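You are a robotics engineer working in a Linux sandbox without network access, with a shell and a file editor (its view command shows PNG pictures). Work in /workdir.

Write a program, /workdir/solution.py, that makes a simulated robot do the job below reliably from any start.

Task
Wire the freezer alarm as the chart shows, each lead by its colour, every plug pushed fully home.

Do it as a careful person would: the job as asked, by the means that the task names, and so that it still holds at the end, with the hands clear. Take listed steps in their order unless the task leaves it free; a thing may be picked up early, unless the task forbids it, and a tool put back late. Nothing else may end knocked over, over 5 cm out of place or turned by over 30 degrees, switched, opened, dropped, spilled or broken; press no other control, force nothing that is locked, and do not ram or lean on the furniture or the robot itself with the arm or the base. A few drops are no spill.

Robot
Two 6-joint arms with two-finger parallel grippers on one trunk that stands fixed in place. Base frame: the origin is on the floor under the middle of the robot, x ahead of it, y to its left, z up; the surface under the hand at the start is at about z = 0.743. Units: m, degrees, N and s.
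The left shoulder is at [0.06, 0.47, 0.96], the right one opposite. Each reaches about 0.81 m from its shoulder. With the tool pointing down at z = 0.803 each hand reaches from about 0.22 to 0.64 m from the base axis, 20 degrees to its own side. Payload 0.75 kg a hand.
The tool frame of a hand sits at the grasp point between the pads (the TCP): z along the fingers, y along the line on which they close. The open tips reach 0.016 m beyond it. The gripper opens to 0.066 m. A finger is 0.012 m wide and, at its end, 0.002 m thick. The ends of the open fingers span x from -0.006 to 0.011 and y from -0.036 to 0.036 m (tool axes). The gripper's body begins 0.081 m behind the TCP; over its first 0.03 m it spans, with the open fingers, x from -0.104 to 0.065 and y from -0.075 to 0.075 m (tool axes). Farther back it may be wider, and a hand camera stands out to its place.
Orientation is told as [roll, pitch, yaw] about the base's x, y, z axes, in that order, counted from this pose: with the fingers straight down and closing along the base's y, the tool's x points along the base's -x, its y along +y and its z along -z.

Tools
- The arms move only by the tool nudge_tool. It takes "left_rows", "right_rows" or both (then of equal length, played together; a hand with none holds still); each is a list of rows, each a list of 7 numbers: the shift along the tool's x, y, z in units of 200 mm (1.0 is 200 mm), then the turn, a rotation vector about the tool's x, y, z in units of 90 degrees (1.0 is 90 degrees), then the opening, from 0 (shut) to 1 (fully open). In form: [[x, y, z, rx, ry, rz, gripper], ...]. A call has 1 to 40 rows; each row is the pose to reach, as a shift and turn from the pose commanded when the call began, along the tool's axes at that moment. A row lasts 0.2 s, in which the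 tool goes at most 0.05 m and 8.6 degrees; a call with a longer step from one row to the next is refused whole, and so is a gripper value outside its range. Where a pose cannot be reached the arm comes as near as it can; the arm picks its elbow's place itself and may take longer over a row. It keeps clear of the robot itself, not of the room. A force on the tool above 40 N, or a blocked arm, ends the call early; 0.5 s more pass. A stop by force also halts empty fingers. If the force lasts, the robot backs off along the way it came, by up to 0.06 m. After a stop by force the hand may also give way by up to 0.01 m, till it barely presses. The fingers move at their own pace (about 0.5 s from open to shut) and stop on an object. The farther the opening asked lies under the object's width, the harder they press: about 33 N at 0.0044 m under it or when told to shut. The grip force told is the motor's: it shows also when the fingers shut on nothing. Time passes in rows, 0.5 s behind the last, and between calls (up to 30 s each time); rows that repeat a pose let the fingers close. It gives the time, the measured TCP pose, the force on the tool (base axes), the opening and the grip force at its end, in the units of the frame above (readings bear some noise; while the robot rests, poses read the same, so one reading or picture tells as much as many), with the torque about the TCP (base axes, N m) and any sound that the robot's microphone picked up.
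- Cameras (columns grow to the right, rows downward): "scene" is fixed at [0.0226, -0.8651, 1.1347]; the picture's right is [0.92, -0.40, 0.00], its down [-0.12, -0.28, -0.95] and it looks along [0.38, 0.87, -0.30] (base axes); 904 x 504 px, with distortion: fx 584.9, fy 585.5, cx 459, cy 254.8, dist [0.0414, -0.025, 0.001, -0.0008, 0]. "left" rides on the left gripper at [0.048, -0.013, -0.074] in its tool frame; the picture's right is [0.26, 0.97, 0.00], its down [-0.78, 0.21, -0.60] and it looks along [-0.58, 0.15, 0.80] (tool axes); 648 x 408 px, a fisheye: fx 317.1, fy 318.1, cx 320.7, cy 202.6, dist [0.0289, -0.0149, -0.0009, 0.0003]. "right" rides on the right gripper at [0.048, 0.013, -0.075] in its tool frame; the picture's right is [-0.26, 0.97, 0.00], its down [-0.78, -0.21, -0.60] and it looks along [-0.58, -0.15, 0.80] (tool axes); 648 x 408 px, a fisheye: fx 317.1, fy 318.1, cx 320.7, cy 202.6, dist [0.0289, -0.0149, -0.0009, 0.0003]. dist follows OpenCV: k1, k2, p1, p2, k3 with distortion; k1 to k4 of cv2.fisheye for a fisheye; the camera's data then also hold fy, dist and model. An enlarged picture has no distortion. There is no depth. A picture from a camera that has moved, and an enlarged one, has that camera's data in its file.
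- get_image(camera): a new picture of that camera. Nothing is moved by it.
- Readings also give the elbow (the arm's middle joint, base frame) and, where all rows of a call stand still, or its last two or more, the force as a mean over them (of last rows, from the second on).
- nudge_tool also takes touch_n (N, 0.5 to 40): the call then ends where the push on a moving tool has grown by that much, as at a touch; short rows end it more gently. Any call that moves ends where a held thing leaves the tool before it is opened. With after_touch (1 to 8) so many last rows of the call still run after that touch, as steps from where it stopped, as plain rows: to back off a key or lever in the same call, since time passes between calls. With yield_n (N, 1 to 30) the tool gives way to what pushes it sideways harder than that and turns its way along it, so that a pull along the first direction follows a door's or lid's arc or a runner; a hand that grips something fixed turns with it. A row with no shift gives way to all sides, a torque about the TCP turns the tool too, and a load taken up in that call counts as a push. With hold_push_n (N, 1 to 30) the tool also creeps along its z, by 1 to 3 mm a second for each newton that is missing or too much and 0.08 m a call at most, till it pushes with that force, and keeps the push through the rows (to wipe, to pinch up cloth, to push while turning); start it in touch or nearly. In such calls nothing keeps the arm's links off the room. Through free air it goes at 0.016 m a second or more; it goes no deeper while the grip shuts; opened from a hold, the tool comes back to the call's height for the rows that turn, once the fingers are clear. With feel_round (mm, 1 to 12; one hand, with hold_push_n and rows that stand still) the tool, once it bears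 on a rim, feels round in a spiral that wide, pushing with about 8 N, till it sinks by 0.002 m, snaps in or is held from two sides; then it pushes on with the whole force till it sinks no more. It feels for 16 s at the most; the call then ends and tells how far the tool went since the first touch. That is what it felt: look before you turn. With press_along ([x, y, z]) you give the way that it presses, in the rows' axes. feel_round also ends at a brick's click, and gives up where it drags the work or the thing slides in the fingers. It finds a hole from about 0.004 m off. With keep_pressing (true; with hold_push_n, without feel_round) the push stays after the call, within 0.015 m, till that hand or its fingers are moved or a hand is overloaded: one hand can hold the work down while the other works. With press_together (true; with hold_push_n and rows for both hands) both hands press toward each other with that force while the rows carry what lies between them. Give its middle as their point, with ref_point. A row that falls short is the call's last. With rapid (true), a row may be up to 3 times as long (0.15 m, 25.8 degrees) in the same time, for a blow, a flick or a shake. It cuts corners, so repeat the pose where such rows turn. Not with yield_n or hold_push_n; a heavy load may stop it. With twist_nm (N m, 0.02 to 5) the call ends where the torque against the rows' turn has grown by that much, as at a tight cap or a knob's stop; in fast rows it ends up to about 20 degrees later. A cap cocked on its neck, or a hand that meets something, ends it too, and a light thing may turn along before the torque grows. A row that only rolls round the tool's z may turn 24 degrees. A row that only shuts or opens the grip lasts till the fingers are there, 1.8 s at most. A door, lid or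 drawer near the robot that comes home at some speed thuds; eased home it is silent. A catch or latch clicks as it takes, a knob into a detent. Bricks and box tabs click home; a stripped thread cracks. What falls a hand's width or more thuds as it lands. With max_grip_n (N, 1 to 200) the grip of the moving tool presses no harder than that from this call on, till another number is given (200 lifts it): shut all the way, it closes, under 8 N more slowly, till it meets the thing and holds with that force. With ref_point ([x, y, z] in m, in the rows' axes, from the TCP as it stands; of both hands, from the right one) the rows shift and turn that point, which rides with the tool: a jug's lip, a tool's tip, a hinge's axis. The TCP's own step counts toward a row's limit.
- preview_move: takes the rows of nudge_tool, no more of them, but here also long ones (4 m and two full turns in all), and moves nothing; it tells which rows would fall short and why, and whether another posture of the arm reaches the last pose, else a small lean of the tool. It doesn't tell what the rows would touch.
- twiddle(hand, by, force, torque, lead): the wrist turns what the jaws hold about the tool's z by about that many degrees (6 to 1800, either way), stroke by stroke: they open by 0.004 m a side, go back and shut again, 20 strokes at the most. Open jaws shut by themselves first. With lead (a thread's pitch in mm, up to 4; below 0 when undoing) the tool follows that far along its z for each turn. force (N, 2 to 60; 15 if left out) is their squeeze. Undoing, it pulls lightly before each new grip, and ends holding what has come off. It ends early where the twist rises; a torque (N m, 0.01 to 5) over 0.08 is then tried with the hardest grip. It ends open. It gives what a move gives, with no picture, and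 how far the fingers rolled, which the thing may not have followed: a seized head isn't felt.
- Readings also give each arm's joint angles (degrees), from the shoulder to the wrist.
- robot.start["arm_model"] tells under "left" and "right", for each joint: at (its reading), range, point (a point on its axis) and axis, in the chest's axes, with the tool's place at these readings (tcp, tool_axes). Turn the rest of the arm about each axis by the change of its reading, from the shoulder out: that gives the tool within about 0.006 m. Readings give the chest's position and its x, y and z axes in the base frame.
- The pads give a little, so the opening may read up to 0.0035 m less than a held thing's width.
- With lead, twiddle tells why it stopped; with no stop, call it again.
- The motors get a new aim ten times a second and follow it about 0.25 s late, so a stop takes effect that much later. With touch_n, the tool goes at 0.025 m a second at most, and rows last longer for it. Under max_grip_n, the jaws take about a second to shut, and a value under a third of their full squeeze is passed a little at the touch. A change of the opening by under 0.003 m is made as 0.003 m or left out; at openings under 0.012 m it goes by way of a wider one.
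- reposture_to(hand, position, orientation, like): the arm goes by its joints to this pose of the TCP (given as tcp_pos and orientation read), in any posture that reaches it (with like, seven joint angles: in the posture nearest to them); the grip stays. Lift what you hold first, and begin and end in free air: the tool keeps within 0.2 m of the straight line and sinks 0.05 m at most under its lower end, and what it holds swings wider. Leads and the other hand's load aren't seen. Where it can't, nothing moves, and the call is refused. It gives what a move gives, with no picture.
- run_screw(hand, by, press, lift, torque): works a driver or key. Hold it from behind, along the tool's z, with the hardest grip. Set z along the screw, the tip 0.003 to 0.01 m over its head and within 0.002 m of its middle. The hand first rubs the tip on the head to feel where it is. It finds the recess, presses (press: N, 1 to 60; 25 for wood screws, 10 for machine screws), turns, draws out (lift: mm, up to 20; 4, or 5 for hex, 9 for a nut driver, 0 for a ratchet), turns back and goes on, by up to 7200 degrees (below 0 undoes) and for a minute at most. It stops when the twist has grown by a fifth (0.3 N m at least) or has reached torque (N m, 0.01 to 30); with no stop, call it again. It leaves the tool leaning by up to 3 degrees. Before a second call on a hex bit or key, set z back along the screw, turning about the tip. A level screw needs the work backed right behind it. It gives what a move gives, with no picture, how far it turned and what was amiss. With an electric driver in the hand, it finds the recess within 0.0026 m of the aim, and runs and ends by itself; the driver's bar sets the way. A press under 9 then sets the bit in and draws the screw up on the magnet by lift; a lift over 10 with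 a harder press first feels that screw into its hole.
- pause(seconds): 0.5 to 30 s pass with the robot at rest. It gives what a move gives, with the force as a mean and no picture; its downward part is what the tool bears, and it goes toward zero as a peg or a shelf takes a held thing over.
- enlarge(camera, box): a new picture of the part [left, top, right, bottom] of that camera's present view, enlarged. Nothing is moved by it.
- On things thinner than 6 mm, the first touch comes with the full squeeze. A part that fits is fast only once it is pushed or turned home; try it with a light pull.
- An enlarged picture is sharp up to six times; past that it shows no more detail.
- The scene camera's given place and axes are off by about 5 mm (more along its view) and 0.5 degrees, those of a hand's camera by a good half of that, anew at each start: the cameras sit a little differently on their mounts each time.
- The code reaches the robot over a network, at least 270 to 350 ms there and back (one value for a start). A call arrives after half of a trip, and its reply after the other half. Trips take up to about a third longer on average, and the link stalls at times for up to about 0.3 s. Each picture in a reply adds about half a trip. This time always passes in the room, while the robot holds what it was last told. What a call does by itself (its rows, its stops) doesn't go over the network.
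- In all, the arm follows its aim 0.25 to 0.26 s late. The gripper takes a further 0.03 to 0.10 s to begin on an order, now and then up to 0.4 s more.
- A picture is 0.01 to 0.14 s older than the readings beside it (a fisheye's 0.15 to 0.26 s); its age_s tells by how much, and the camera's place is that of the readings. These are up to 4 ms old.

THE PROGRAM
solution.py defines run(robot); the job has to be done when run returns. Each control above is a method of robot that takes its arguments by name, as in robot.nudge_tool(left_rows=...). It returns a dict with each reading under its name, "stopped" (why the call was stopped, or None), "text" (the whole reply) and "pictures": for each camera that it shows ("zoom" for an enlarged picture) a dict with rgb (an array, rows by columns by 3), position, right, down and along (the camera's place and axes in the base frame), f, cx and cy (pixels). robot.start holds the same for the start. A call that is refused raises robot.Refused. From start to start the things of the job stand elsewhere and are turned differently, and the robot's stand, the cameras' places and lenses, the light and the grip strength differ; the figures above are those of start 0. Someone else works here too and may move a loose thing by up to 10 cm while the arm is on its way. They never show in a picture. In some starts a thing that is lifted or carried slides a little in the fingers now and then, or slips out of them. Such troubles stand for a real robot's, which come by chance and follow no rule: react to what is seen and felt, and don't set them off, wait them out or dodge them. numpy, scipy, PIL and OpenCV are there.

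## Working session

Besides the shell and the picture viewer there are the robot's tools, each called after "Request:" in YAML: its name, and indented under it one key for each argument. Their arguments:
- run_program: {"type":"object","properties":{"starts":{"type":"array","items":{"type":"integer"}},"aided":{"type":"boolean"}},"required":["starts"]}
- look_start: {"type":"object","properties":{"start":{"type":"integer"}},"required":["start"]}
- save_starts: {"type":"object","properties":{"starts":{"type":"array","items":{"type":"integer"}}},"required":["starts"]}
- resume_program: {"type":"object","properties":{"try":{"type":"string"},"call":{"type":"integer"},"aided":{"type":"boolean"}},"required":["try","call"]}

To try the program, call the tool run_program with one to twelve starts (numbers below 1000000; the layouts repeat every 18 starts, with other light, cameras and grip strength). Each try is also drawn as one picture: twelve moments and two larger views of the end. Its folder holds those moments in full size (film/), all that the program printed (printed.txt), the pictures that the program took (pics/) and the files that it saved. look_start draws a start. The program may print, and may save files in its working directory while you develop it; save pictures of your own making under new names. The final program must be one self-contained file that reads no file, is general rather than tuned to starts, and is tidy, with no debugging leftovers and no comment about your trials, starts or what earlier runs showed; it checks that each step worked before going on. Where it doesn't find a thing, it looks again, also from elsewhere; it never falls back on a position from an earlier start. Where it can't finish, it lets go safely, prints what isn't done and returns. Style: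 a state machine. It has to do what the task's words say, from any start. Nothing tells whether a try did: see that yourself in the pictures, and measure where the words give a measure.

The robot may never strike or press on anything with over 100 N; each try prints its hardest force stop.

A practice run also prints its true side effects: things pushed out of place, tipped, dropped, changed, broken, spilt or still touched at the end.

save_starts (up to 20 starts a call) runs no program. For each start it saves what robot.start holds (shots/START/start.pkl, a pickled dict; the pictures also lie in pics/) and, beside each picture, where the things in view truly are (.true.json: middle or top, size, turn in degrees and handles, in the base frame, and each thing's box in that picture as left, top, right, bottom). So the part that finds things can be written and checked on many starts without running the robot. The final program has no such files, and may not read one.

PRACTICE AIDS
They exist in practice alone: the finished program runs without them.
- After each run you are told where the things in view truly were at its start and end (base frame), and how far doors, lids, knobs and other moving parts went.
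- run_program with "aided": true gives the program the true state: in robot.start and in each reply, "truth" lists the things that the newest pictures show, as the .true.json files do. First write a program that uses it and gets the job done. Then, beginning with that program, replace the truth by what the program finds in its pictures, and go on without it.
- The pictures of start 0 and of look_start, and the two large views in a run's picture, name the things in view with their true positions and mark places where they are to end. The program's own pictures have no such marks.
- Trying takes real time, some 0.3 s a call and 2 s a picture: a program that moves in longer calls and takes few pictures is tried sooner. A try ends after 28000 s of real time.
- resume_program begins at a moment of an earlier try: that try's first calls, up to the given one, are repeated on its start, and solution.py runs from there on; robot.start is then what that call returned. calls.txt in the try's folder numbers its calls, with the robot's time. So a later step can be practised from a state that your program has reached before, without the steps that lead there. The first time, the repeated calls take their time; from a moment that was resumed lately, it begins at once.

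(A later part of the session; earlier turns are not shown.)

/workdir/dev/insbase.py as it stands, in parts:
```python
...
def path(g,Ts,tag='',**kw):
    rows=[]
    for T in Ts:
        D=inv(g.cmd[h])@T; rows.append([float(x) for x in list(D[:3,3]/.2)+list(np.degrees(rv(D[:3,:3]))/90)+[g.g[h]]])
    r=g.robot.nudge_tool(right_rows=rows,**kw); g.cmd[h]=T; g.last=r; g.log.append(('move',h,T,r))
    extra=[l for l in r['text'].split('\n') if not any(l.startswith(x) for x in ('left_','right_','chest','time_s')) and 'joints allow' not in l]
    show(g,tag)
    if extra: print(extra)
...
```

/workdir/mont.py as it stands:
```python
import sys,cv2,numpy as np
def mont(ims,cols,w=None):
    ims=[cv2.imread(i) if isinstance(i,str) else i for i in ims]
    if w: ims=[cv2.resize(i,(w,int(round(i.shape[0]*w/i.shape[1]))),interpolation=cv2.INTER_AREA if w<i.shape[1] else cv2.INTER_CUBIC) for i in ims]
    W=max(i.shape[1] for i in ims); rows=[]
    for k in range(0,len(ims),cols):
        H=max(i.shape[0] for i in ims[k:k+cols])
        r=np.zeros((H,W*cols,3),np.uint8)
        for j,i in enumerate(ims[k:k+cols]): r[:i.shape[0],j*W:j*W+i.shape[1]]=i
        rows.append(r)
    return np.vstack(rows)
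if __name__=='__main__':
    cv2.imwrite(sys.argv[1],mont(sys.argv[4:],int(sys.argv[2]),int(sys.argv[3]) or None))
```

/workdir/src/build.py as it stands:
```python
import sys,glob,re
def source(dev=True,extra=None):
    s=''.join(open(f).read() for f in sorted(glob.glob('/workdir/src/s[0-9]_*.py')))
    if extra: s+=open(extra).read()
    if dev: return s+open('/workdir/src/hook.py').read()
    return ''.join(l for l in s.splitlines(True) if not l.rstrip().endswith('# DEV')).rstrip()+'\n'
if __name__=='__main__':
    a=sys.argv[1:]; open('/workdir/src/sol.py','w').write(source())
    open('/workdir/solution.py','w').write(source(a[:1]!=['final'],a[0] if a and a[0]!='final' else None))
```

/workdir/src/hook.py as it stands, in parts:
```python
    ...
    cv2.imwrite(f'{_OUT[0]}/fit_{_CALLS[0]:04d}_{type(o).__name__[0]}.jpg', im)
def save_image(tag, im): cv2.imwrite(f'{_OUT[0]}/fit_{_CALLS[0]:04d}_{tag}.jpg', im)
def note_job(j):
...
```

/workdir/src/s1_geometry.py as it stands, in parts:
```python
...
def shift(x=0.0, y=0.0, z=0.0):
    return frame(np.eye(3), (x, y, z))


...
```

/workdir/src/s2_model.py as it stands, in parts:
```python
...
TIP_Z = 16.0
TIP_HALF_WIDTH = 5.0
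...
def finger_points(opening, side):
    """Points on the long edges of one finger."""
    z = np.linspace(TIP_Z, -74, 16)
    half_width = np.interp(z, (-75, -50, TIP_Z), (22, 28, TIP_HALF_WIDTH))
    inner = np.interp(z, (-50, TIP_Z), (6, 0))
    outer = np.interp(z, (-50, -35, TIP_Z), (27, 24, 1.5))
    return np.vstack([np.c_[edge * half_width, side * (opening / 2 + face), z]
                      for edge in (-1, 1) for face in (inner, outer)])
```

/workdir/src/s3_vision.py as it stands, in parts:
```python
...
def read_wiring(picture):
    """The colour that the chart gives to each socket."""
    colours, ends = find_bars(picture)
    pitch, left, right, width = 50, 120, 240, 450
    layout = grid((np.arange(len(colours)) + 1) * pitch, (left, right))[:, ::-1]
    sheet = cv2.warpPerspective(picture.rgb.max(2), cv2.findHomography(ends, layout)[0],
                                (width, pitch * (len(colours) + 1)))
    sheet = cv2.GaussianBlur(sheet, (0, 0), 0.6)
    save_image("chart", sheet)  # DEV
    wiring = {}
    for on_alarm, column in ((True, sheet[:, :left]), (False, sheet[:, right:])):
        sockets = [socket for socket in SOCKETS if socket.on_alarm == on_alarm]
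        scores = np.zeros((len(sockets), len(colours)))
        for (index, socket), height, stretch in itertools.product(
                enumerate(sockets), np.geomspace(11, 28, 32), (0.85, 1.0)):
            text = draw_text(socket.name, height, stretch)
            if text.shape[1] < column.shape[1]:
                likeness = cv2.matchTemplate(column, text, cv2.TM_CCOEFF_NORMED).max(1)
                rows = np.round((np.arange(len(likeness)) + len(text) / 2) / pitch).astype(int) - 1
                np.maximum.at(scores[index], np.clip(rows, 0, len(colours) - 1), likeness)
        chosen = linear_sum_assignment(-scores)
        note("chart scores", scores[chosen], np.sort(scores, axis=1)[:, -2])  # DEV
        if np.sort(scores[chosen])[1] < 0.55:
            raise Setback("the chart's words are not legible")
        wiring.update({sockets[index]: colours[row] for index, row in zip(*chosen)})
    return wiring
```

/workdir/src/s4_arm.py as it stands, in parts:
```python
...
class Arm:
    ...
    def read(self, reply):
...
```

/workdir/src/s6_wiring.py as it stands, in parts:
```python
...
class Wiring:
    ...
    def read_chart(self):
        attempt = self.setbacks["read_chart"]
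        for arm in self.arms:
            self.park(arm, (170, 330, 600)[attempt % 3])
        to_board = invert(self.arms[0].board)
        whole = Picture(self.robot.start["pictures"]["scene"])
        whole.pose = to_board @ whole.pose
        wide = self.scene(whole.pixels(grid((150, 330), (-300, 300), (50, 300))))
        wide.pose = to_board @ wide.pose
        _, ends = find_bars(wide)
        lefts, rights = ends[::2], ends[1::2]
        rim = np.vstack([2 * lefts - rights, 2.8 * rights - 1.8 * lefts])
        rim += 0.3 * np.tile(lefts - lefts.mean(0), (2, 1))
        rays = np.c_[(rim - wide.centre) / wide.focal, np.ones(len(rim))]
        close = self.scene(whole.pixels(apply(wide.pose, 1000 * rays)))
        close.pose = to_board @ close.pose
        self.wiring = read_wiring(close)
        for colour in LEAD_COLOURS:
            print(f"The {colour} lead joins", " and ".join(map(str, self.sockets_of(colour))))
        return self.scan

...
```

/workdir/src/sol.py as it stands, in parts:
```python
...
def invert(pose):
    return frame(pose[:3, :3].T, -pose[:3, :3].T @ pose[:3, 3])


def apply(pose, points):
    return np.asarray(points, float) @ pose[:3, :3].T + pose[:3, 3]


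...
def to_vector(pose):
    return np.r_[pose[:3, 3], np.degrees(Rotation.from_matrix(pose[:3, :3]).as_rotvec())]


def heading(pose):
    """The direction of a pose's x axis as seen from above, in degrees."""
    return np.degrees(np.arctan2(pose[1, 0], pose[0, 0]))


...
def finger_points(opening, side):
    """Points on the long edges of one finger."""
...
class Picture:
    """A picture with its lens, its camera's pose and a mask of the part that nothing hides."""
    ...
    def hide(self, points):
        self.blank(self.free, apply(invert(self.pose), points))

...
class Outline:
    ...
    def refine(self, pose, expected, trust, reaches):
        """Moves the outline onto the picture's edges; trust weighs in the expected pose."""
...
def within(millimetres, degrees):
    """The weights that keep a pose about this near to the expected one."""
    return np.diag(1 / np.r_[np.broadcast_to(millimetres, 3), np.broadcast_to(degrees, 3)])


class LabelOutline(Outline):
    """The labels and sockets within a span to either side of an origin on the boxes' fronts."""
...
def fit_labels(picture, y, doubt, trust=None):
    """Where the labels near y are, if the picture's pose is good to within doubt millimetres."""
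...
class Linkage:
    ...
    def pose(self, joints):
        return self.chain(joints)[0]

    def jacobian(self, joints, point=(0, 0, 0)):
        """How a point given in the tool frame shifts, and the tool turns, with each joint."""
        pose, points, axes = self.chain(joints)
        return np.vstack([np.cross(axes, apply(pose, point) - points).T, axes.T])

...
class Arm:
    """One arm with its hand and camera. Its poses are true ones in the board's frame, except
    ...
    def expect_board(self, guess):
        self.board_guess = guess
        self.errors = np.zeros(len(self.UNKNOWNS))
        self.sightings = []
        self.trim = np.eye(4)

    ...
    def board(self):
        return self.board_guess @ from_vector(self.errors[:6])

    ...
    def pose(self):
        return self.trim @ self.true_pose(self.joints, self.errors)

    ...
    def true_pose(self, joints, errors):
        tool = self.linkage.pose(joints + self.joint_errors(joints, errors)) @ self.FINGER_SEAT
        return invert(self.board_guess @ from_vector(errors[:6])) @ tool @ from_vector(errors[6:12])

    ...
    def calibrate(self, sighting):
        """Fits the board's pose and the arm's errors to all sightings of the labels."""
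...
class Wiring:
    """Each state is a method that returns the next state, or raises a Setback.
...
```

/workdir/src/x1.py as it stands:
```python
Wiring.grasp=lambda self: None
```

View /workdir/tmp/a.png

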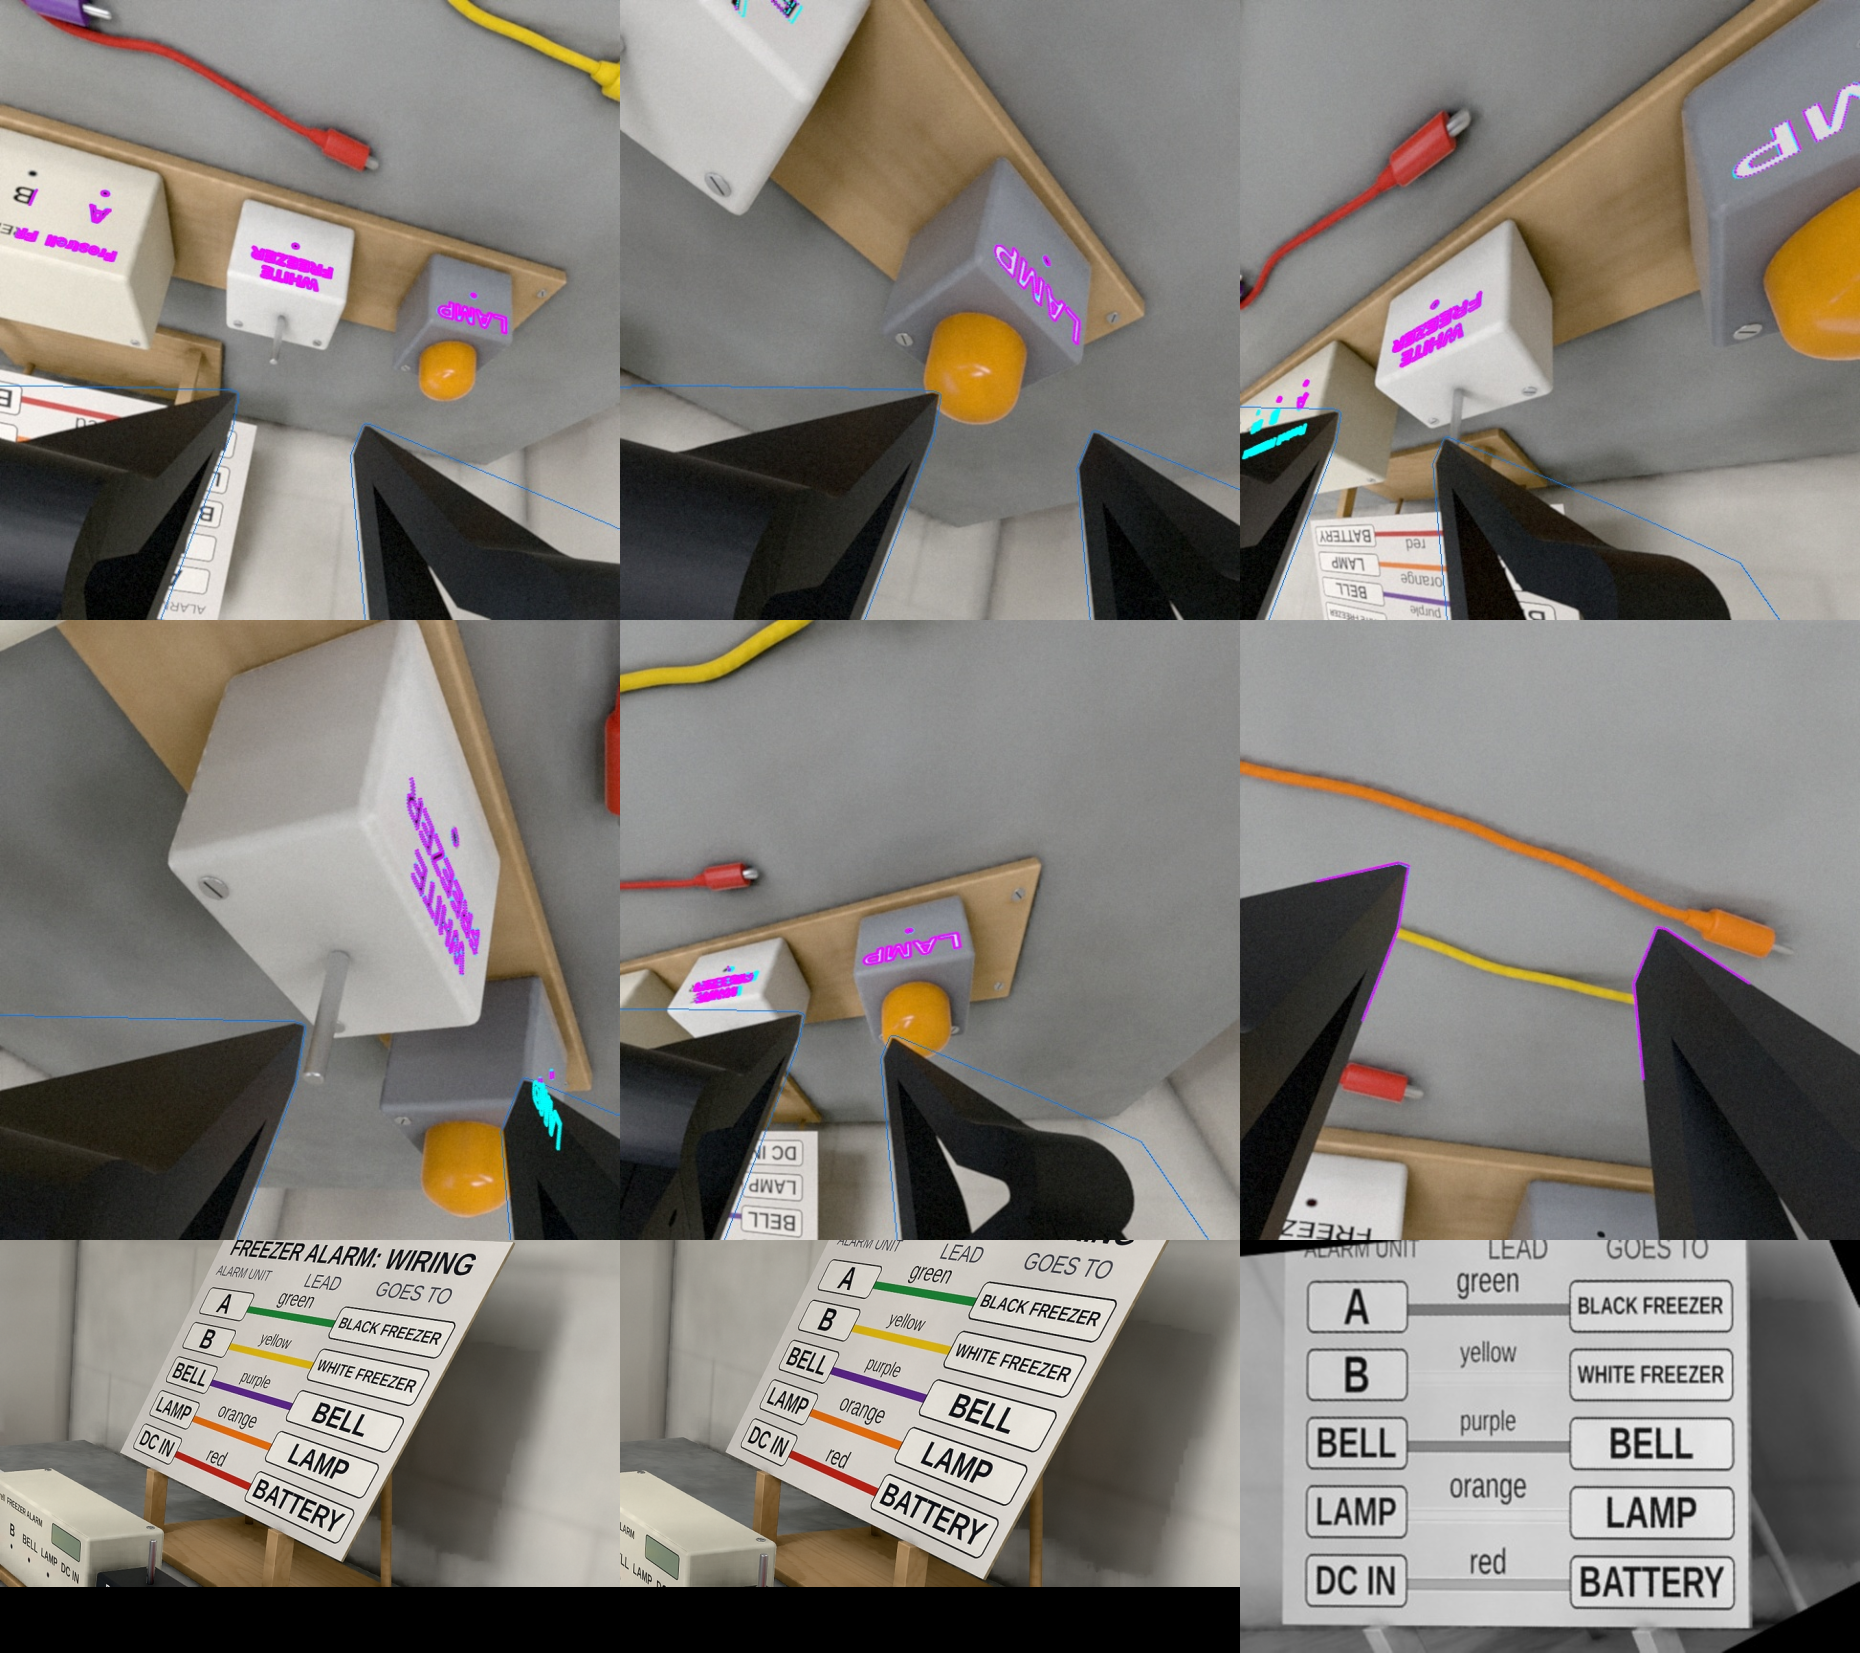

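```bash
cd /workdir/src; cat > off.py <<'E'
import sol,pickle,sys,glob,time,os
from sol import *
sys.path.insert(0,'/workdir')
from mont import mont
sol._OUT[0]='/workdir/tmp/o'
def load(run):
    d=sorted(glob.glob(f'/workdir/runs/{run}*'))[0]; L=pickle.load(open(d+'/log.pkl','rb')); P={}
    for e in L:
        if e['kind'] in('enlarge','get_image'): P[e['call']]=dict(data=list(e['reply']['pictures'].values())[0],args=e['args'])
        if e['kind']=='picture': P[e['call']].update(e)
    return L,P
def pic(e):
    p=Picture(e['data'],e['gains']); p.pose=e['pose']; sol._CALLS[0]=e['call']
    for s in(-1,1): p.hide(apply(p.pose@invert(e['mount']),finger_points(e['width'],s)))
    return p
class Rb:
    def __init__(s,L): s.start=L[0]['reply']
def show(files,cols,w): cv2.imwrite('/workdir/tmp/a.png',mont(files,cols,w))
E
cat > t3.py <<'E'
from off import *
L,P=load('014')
for name,calls in(('left',(10,12,14,16,19,21,23)),('right',(28,30,32,34,37,39,41))):
    a=Arm(Rb(L),name); a.expect_board(P[calls[0]]['board']); a.mount=P[calls[0]]['mount']; print(a.mount[:3,3],a.nominal_mount[:3,3])
    for c in calls:
        e=P[c]; p=pic(e); y=Wiring.LABEL_VIEWS[calls.index(c)][0]*a.side
        n=sol.note; sol.note=lambda *a:0
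        f=fit_labels(p,y,60 if c==calls[0] else 30)
        g=LabelOutline(p,f.origin,200).refine(f.pose,f.pose,within(30,5),(6,5,4,3,2,2,2,2)); g.origin=f.origin
        print(c,round(f.support,2),round(g.support,2),to_vector(invert(f.pose)@g.pose),np.sqrt(np.diag(np.linalg.inv(g.weights.T@g.weights))),np.degrees(e['joints']).round())
        a.joints=e['joints']; a.calibrate(g); sol.note=n
    print(a.board[:3,3],heading(a.board),a.errors[6:12],np.degrees(a.errors[12:18]),a.errors[18:]*1e5)
    for j,s in a.sightings: print('   ',to_vector(invert(s.pose)@invert(a.true_pose(j,a.errors)@a.mount)@s.origin), a.linkage.jacobian(j)[2].round())
E
python3 t3.py
```

```text
[ 50.72 -12.68 -80.69] [ 47.07 -13.02 -74.56]
10 0.95 0.95 [-0.   -0.   -0.    0.    0.04 -0.  ] [0.45 0.41 0.46 0.19 0.51 0.18] [-41.   0. 110.  27.  42. -49.]
12 0.94 0.94 [ 0.01  0.    0.   -0.   -0.03 -0.  ] [0.42 0.41 0.43 0.18 0.42 0.17] [-45.  22.  87.   7.  42. -18.]
14 0.88 0.94 [-0.96 -0.96  1.44 -0.69  0.   -0.47] [0.41 0.41 0.44 0.37 0.54 0.26] [-27.  21.  92.  26.  53. -69.]
16 0.86 0.86 [-0.01 -0.    0.    0.01  0.07  0.01] [0.42 0.41 0.44 0.21 0.5  0.18] [-17.  23.  95. -42.  41.  72.]
19 0.9 0.9 [-0.01 -0.03  0.03  0.01 -0.01 -0.  ] [0.6  0.97 1.   0.4  0.27 0.23] [-44.  49.  48.  31.  87. -94.]
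21 0.92 0.92 [-0.  0. -0. -0.  0. -0.] [0.41 0.41 0.43 0.17 0.32 0.16] [-44.  43.  58.  14.  61. -42.]
23 0.63 0.84 [-1.55 -0.02  2.32 -1.35 -0.93 -0.99] [0.61 0.42 0.81 0.41 0.65 0.29] [-12.  22.  91. -17.  47.  34.]
[549.51  -5.05 788.97] -5.292401874054369 [ 0.26  0.44 -0.49 -0.3  -0.25 -0.06] [-0.02 -0.03 -0.58  4.3  -0.12 -3.46] [-0.    0.66  3.18  2.01  2.18  0.  ]
    [ 0.27 -0.45 -0.35  0.04 -0.23 -0.02] [  -0. -440. -379.   58.  -77.    0.]
    [-0.22  0.44 -0.13  0.08 -0.03 -0.05] [  -0. -550. -380.   16.  -96.    0.]
    [ 0.1   0.06  0.26  1.45 -0.92  0.93] [  -0. -492. -331.   65.  -36.    0.]
    [ 0.03 -0.05  0.05  0.04  0.    0.02] [  -0. -522. -351.  -78.  -36.    0.]
    [-0.29 -0.12 -0.04 -0.1  -0.11 -0.06] [  -0. -556. -290.  101.   13.   -0.]
    [ 0.22  0.06  0.05 -0.03 -0.07 -0.02] [  -0. -606. -359.   40.  -61.   -0.]
    [-0.8  -0.03  1.49  0.65 -0.46  0.47] [  -0. -514. -344.  -39.  -62.    0.]
[ 45.88   9.18 -78.53] [ 48.2   12.66 -74.24]
28 0.98 0.98 [-0.01 -0.   -0.    0.    0.05  0.  ] [0.45 0.42 0.45 0.19 0.91 0.19] [ 54.  -2. 115. -37.  56.  80.]
30 0.95 0.95 [-0.    0.   -0.   -0.    0.01 -0.  ] [0.44 0.41 0.45 0.19 0.38 0.18] [ 50.  18.  93. -23.  42.  48.]
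32 0.97 0.97 [ 0.  0. -0.  0. -0.  0.] [0.42 0.41 0.45 0.25 0.39 0.2 ] [ 33.  12. 106. -33.  57.  95.]
34 0.96 0.96 [ 0.    0.   -0.    0.   -0.01  0.  ] [0.42 0.41 0.44 0.21 0.47 0.18] [ 20.   8. 117.  36.  27. -53.]
37 0.95 0.95 [ 0.01 -0.01 -0.01 -0.01 -0.   -0.  ] [0.46 0.57 0.59 0.26 0.27 0.19] [ 46.  44.  58. -32.  89. 114.]
39 0.97 0.97 [-0. -0.  0. -0. -0. -0.] [0.41 0.41 0.43 0.17 0.3  0.16] [ 47.  38.  67. -22.  62.  65.]
41 0.94 0.94 [-0.01 -0.    0.   -0.    0.02  0.  ] [0.47 0.41 0.53 0.26 0.68 0.21] [ 14.   6. 116.   8.  35. -11.]
[539.54 -23.64 789.67] -6.98567627406755 [ 0.05  0.15 -0.23 -0.07 -0.15 -0.05] [-0.   -0.23  0.08 -1.25  1.3  -2.68] [ 0.    0.36 -0.29  1.29 -0.5   0.  ]
    [-0.06  0.04 -0.1  -0.02 -0.13 -0.04] [   0. -379. -332.  -93.  -21.   -0.]
    [ 0.2   0.02  0.11 -0.05 -0.04 -0.01] [   0. -524. -375.  -49.  -80.    0.]
    [ 0.05  0.05  0.03  0.04 -0.18  0.05] [   0. -416. -294.  -79.   -2.   -0.]
    [-0.15  0.   -0.13  0.01  0.09 -0.05] [   0. -452. -350.   44.  -65.    0.]
    [-0.01  0.02  0.01 -0.    0.02  0.02] [   0. -515. -264. -102.   37.    0.]
    [-0.11 -0.13 -0.04  0.01  0.05 -0.01] [   0. -572. -340.  -63.  -40.    0.]
    [ 0.14  0.03  0.13  0.08 -0.3   0.08] [   0. -426. -334.   13.  -77.    0.]
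```

```bash
cd /workdir/src; cat > t3.py <<'E'
from off import *
L,P=load('014')
calls=(10,12,14,16,19,21,23)
a=Arm(Rb(L),'left'); a.expect_board(P[calls[0]]['board']); a.mount=P[calls[0]]['mount']
sol.note=lambda *a:0
for c in (10,12,16,19,21):
    e=P[c]; p=pic(e); f=fit_labels(p,Wiring.LABEL_VIEWS[calls.index(c)][0],60 if c==calls[0] else 30); p.pose=f.origin@invert(f.pose)
    o=shift(0,110,15); q=invert(p.pose)@o
    g=LabelOutline(p,o,200).refine(q,q,within(30,5),(3,2,2,2,2)); g.origin=o; print(c,g.support)
    a.joints=e['joints']; a.calibrate(g)
for j,s in a.sightings: print('   ',to_vector(invert(s.pose)@invert(a.true_pose(j,a.errors)@a.mount)@s.origin))
print(a.board[:3,3],heading(a.board),a.errors[6:12],np.degrees(a.errors[12:18]),a.errors[18:]*1e5)
for c in (10,14,16,23):
    e=P[c]; p=pic(e); p.pose=a.true_pose(e['joints'],a.errors)@a.mount
    for y in (220,360):
        o=shift(0,y,15); q=invert(p.pose)@o
        try: g=LabelOutline(p,o,50).refine(q,q,within(30,.05),(6,4,3,2,2,2,2))
        except Setback: continue
        print(c,y,g.support,to_vector(invert(q)@g.pose))
    g=LabelOutline(p,o,200).refine(q,q,within(30,5),(3,2,2,2,2));print(c,'both',g.support,to_vector(invert(q)@g.pose))
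show([f'../tmp/o/fit_00{c}_L.jpg' for c in (14,16,23)],3,648)
E
python3 t3.py
```

```text
10 0.9566192969334331
12 0.9397089397089398
16 0.8958333333333334
19 0.9040902679830748
21 0.9176715176715177
    [ 0.28 -0.47 -0.21  0.   -0.11 -0.03]
    [-0.27  0.47 -0.07  0.06 -0.1  -0.02]
    [-0.07  0.2   0.38  0.11 -0.11  0.03]
    [-0.12  0.02 -0.06  0.06 -0.12  0.06]
    [ 0.2  -0.04  0.02  0.   -0.14  0.  ]
[549.32  -4.99 788.6 ] -5.441772927142722 [ 0.7   0.52 -0.38 -0.25 -0.1  -0.06] [-0.02  0.12 -0.39  4.33 -0.1  -3.29] [ 0.    0.44  1.54 -0.86  3.08  0.  ]
10 220 0.9732016925246827 [-0.21  0.47  0.08  0.    0.   -0.  ]
10 360 0.9357326478149101 [ 3.64  3.13 -3.65 -0.    0.   -0.  ]
10 both 0.9581056466302368 [-0.4   0.44  0.34 -0.15  0.31 -0.19]
14 220 1.0 [-0.44 -0.2  -1.05 -0.    0.    0.  ]
14 360 0.9562982005141388 [ 1.18  1.63 -3.48 -0.    0.01  0.  ]
14 both 0.9386792452830188 [-0.58 -0.05 -0.85 -1.45  0.98 -0.97]
16 220 0.9139633286318759 [ 0.17 -0.22 -0.66 -0.    0.    0.  ]
16 360 0.9751552795031055 [ 2.46  0.85 -3.81 -0.    0.01 -0.  ]
16 both 0.8688147295742232 [-0.06 -0.03 -0.56 -0.07  0.01  0.01]
23 220 0.7898448519040903 [-1.43  1.08  0.21 -0.    0.    0.  ]
23 360 0.9588688946015425 [ 0.96  0.13 -3.42 -0.    0.    0.  ]
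23 both 0.843351548269581 [ 0.31  0.09 -2.45 -0.69  0.56 -0.48]
```

```bash
cd /workdir/src; python3 - <<'E'
s=open('s3_vision.py').read()
s=s.replace("pitch, left, right, width = 50, 120, 240, 450","pitch, left, right, width = 50, 130, 300, 500").replace("np.geomspace(11, 28, 32), (0.85, 1.0))","np.geomspace(11, 28, 50), (0.95, 1.06))")
open('s3_vision.py','w').write(s)
s=open('s6_wiring.py').read()
s=s.replace("2.8 * rights - 1.8 * lefts","2.3 * rights - 1.3 * lefts").replace("(170, 330, 600)[attempt % 3]","(170, 300, 430)[attempt % 3]")
open('s6_wiring.py','w').write(s)
s=open('s2_model.py').read()
a=s.index("    z = np.linspace(TIP_Z, -74, 16)")
s=s[:a]+'''    z, stations = np.linspace(TIP_Z, -74, 16), (-75, -50, -35, TIP_Z)
    inner = (22, 28, 22.8, TIP_HALF_WIDTH), (6, 6, 4.6, 0)
    outer = (18, 20, 16.6, TIP_HALF_WIDTH), (27, 28, 26, 1.5)
    return np.vstack([np.c_[edge * np.interp(z, stations, x),
                            side * (opening / 2 + np.interp(z, stations, y)), z]
                      for edge in (-1, 1) for x, y in (inner, outer)])


'''
open('s2_model.py','w').write(s)
s=open('hook.py').read()
s=s.replace("_{tag}.jpg', im)","_{tag}.jpg', np.clip(im, 0, 255).astype(np.uint8))")
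open('hook.py','w').write(s)
E
python3 build.py x1.py
```

```text
(no output)
```

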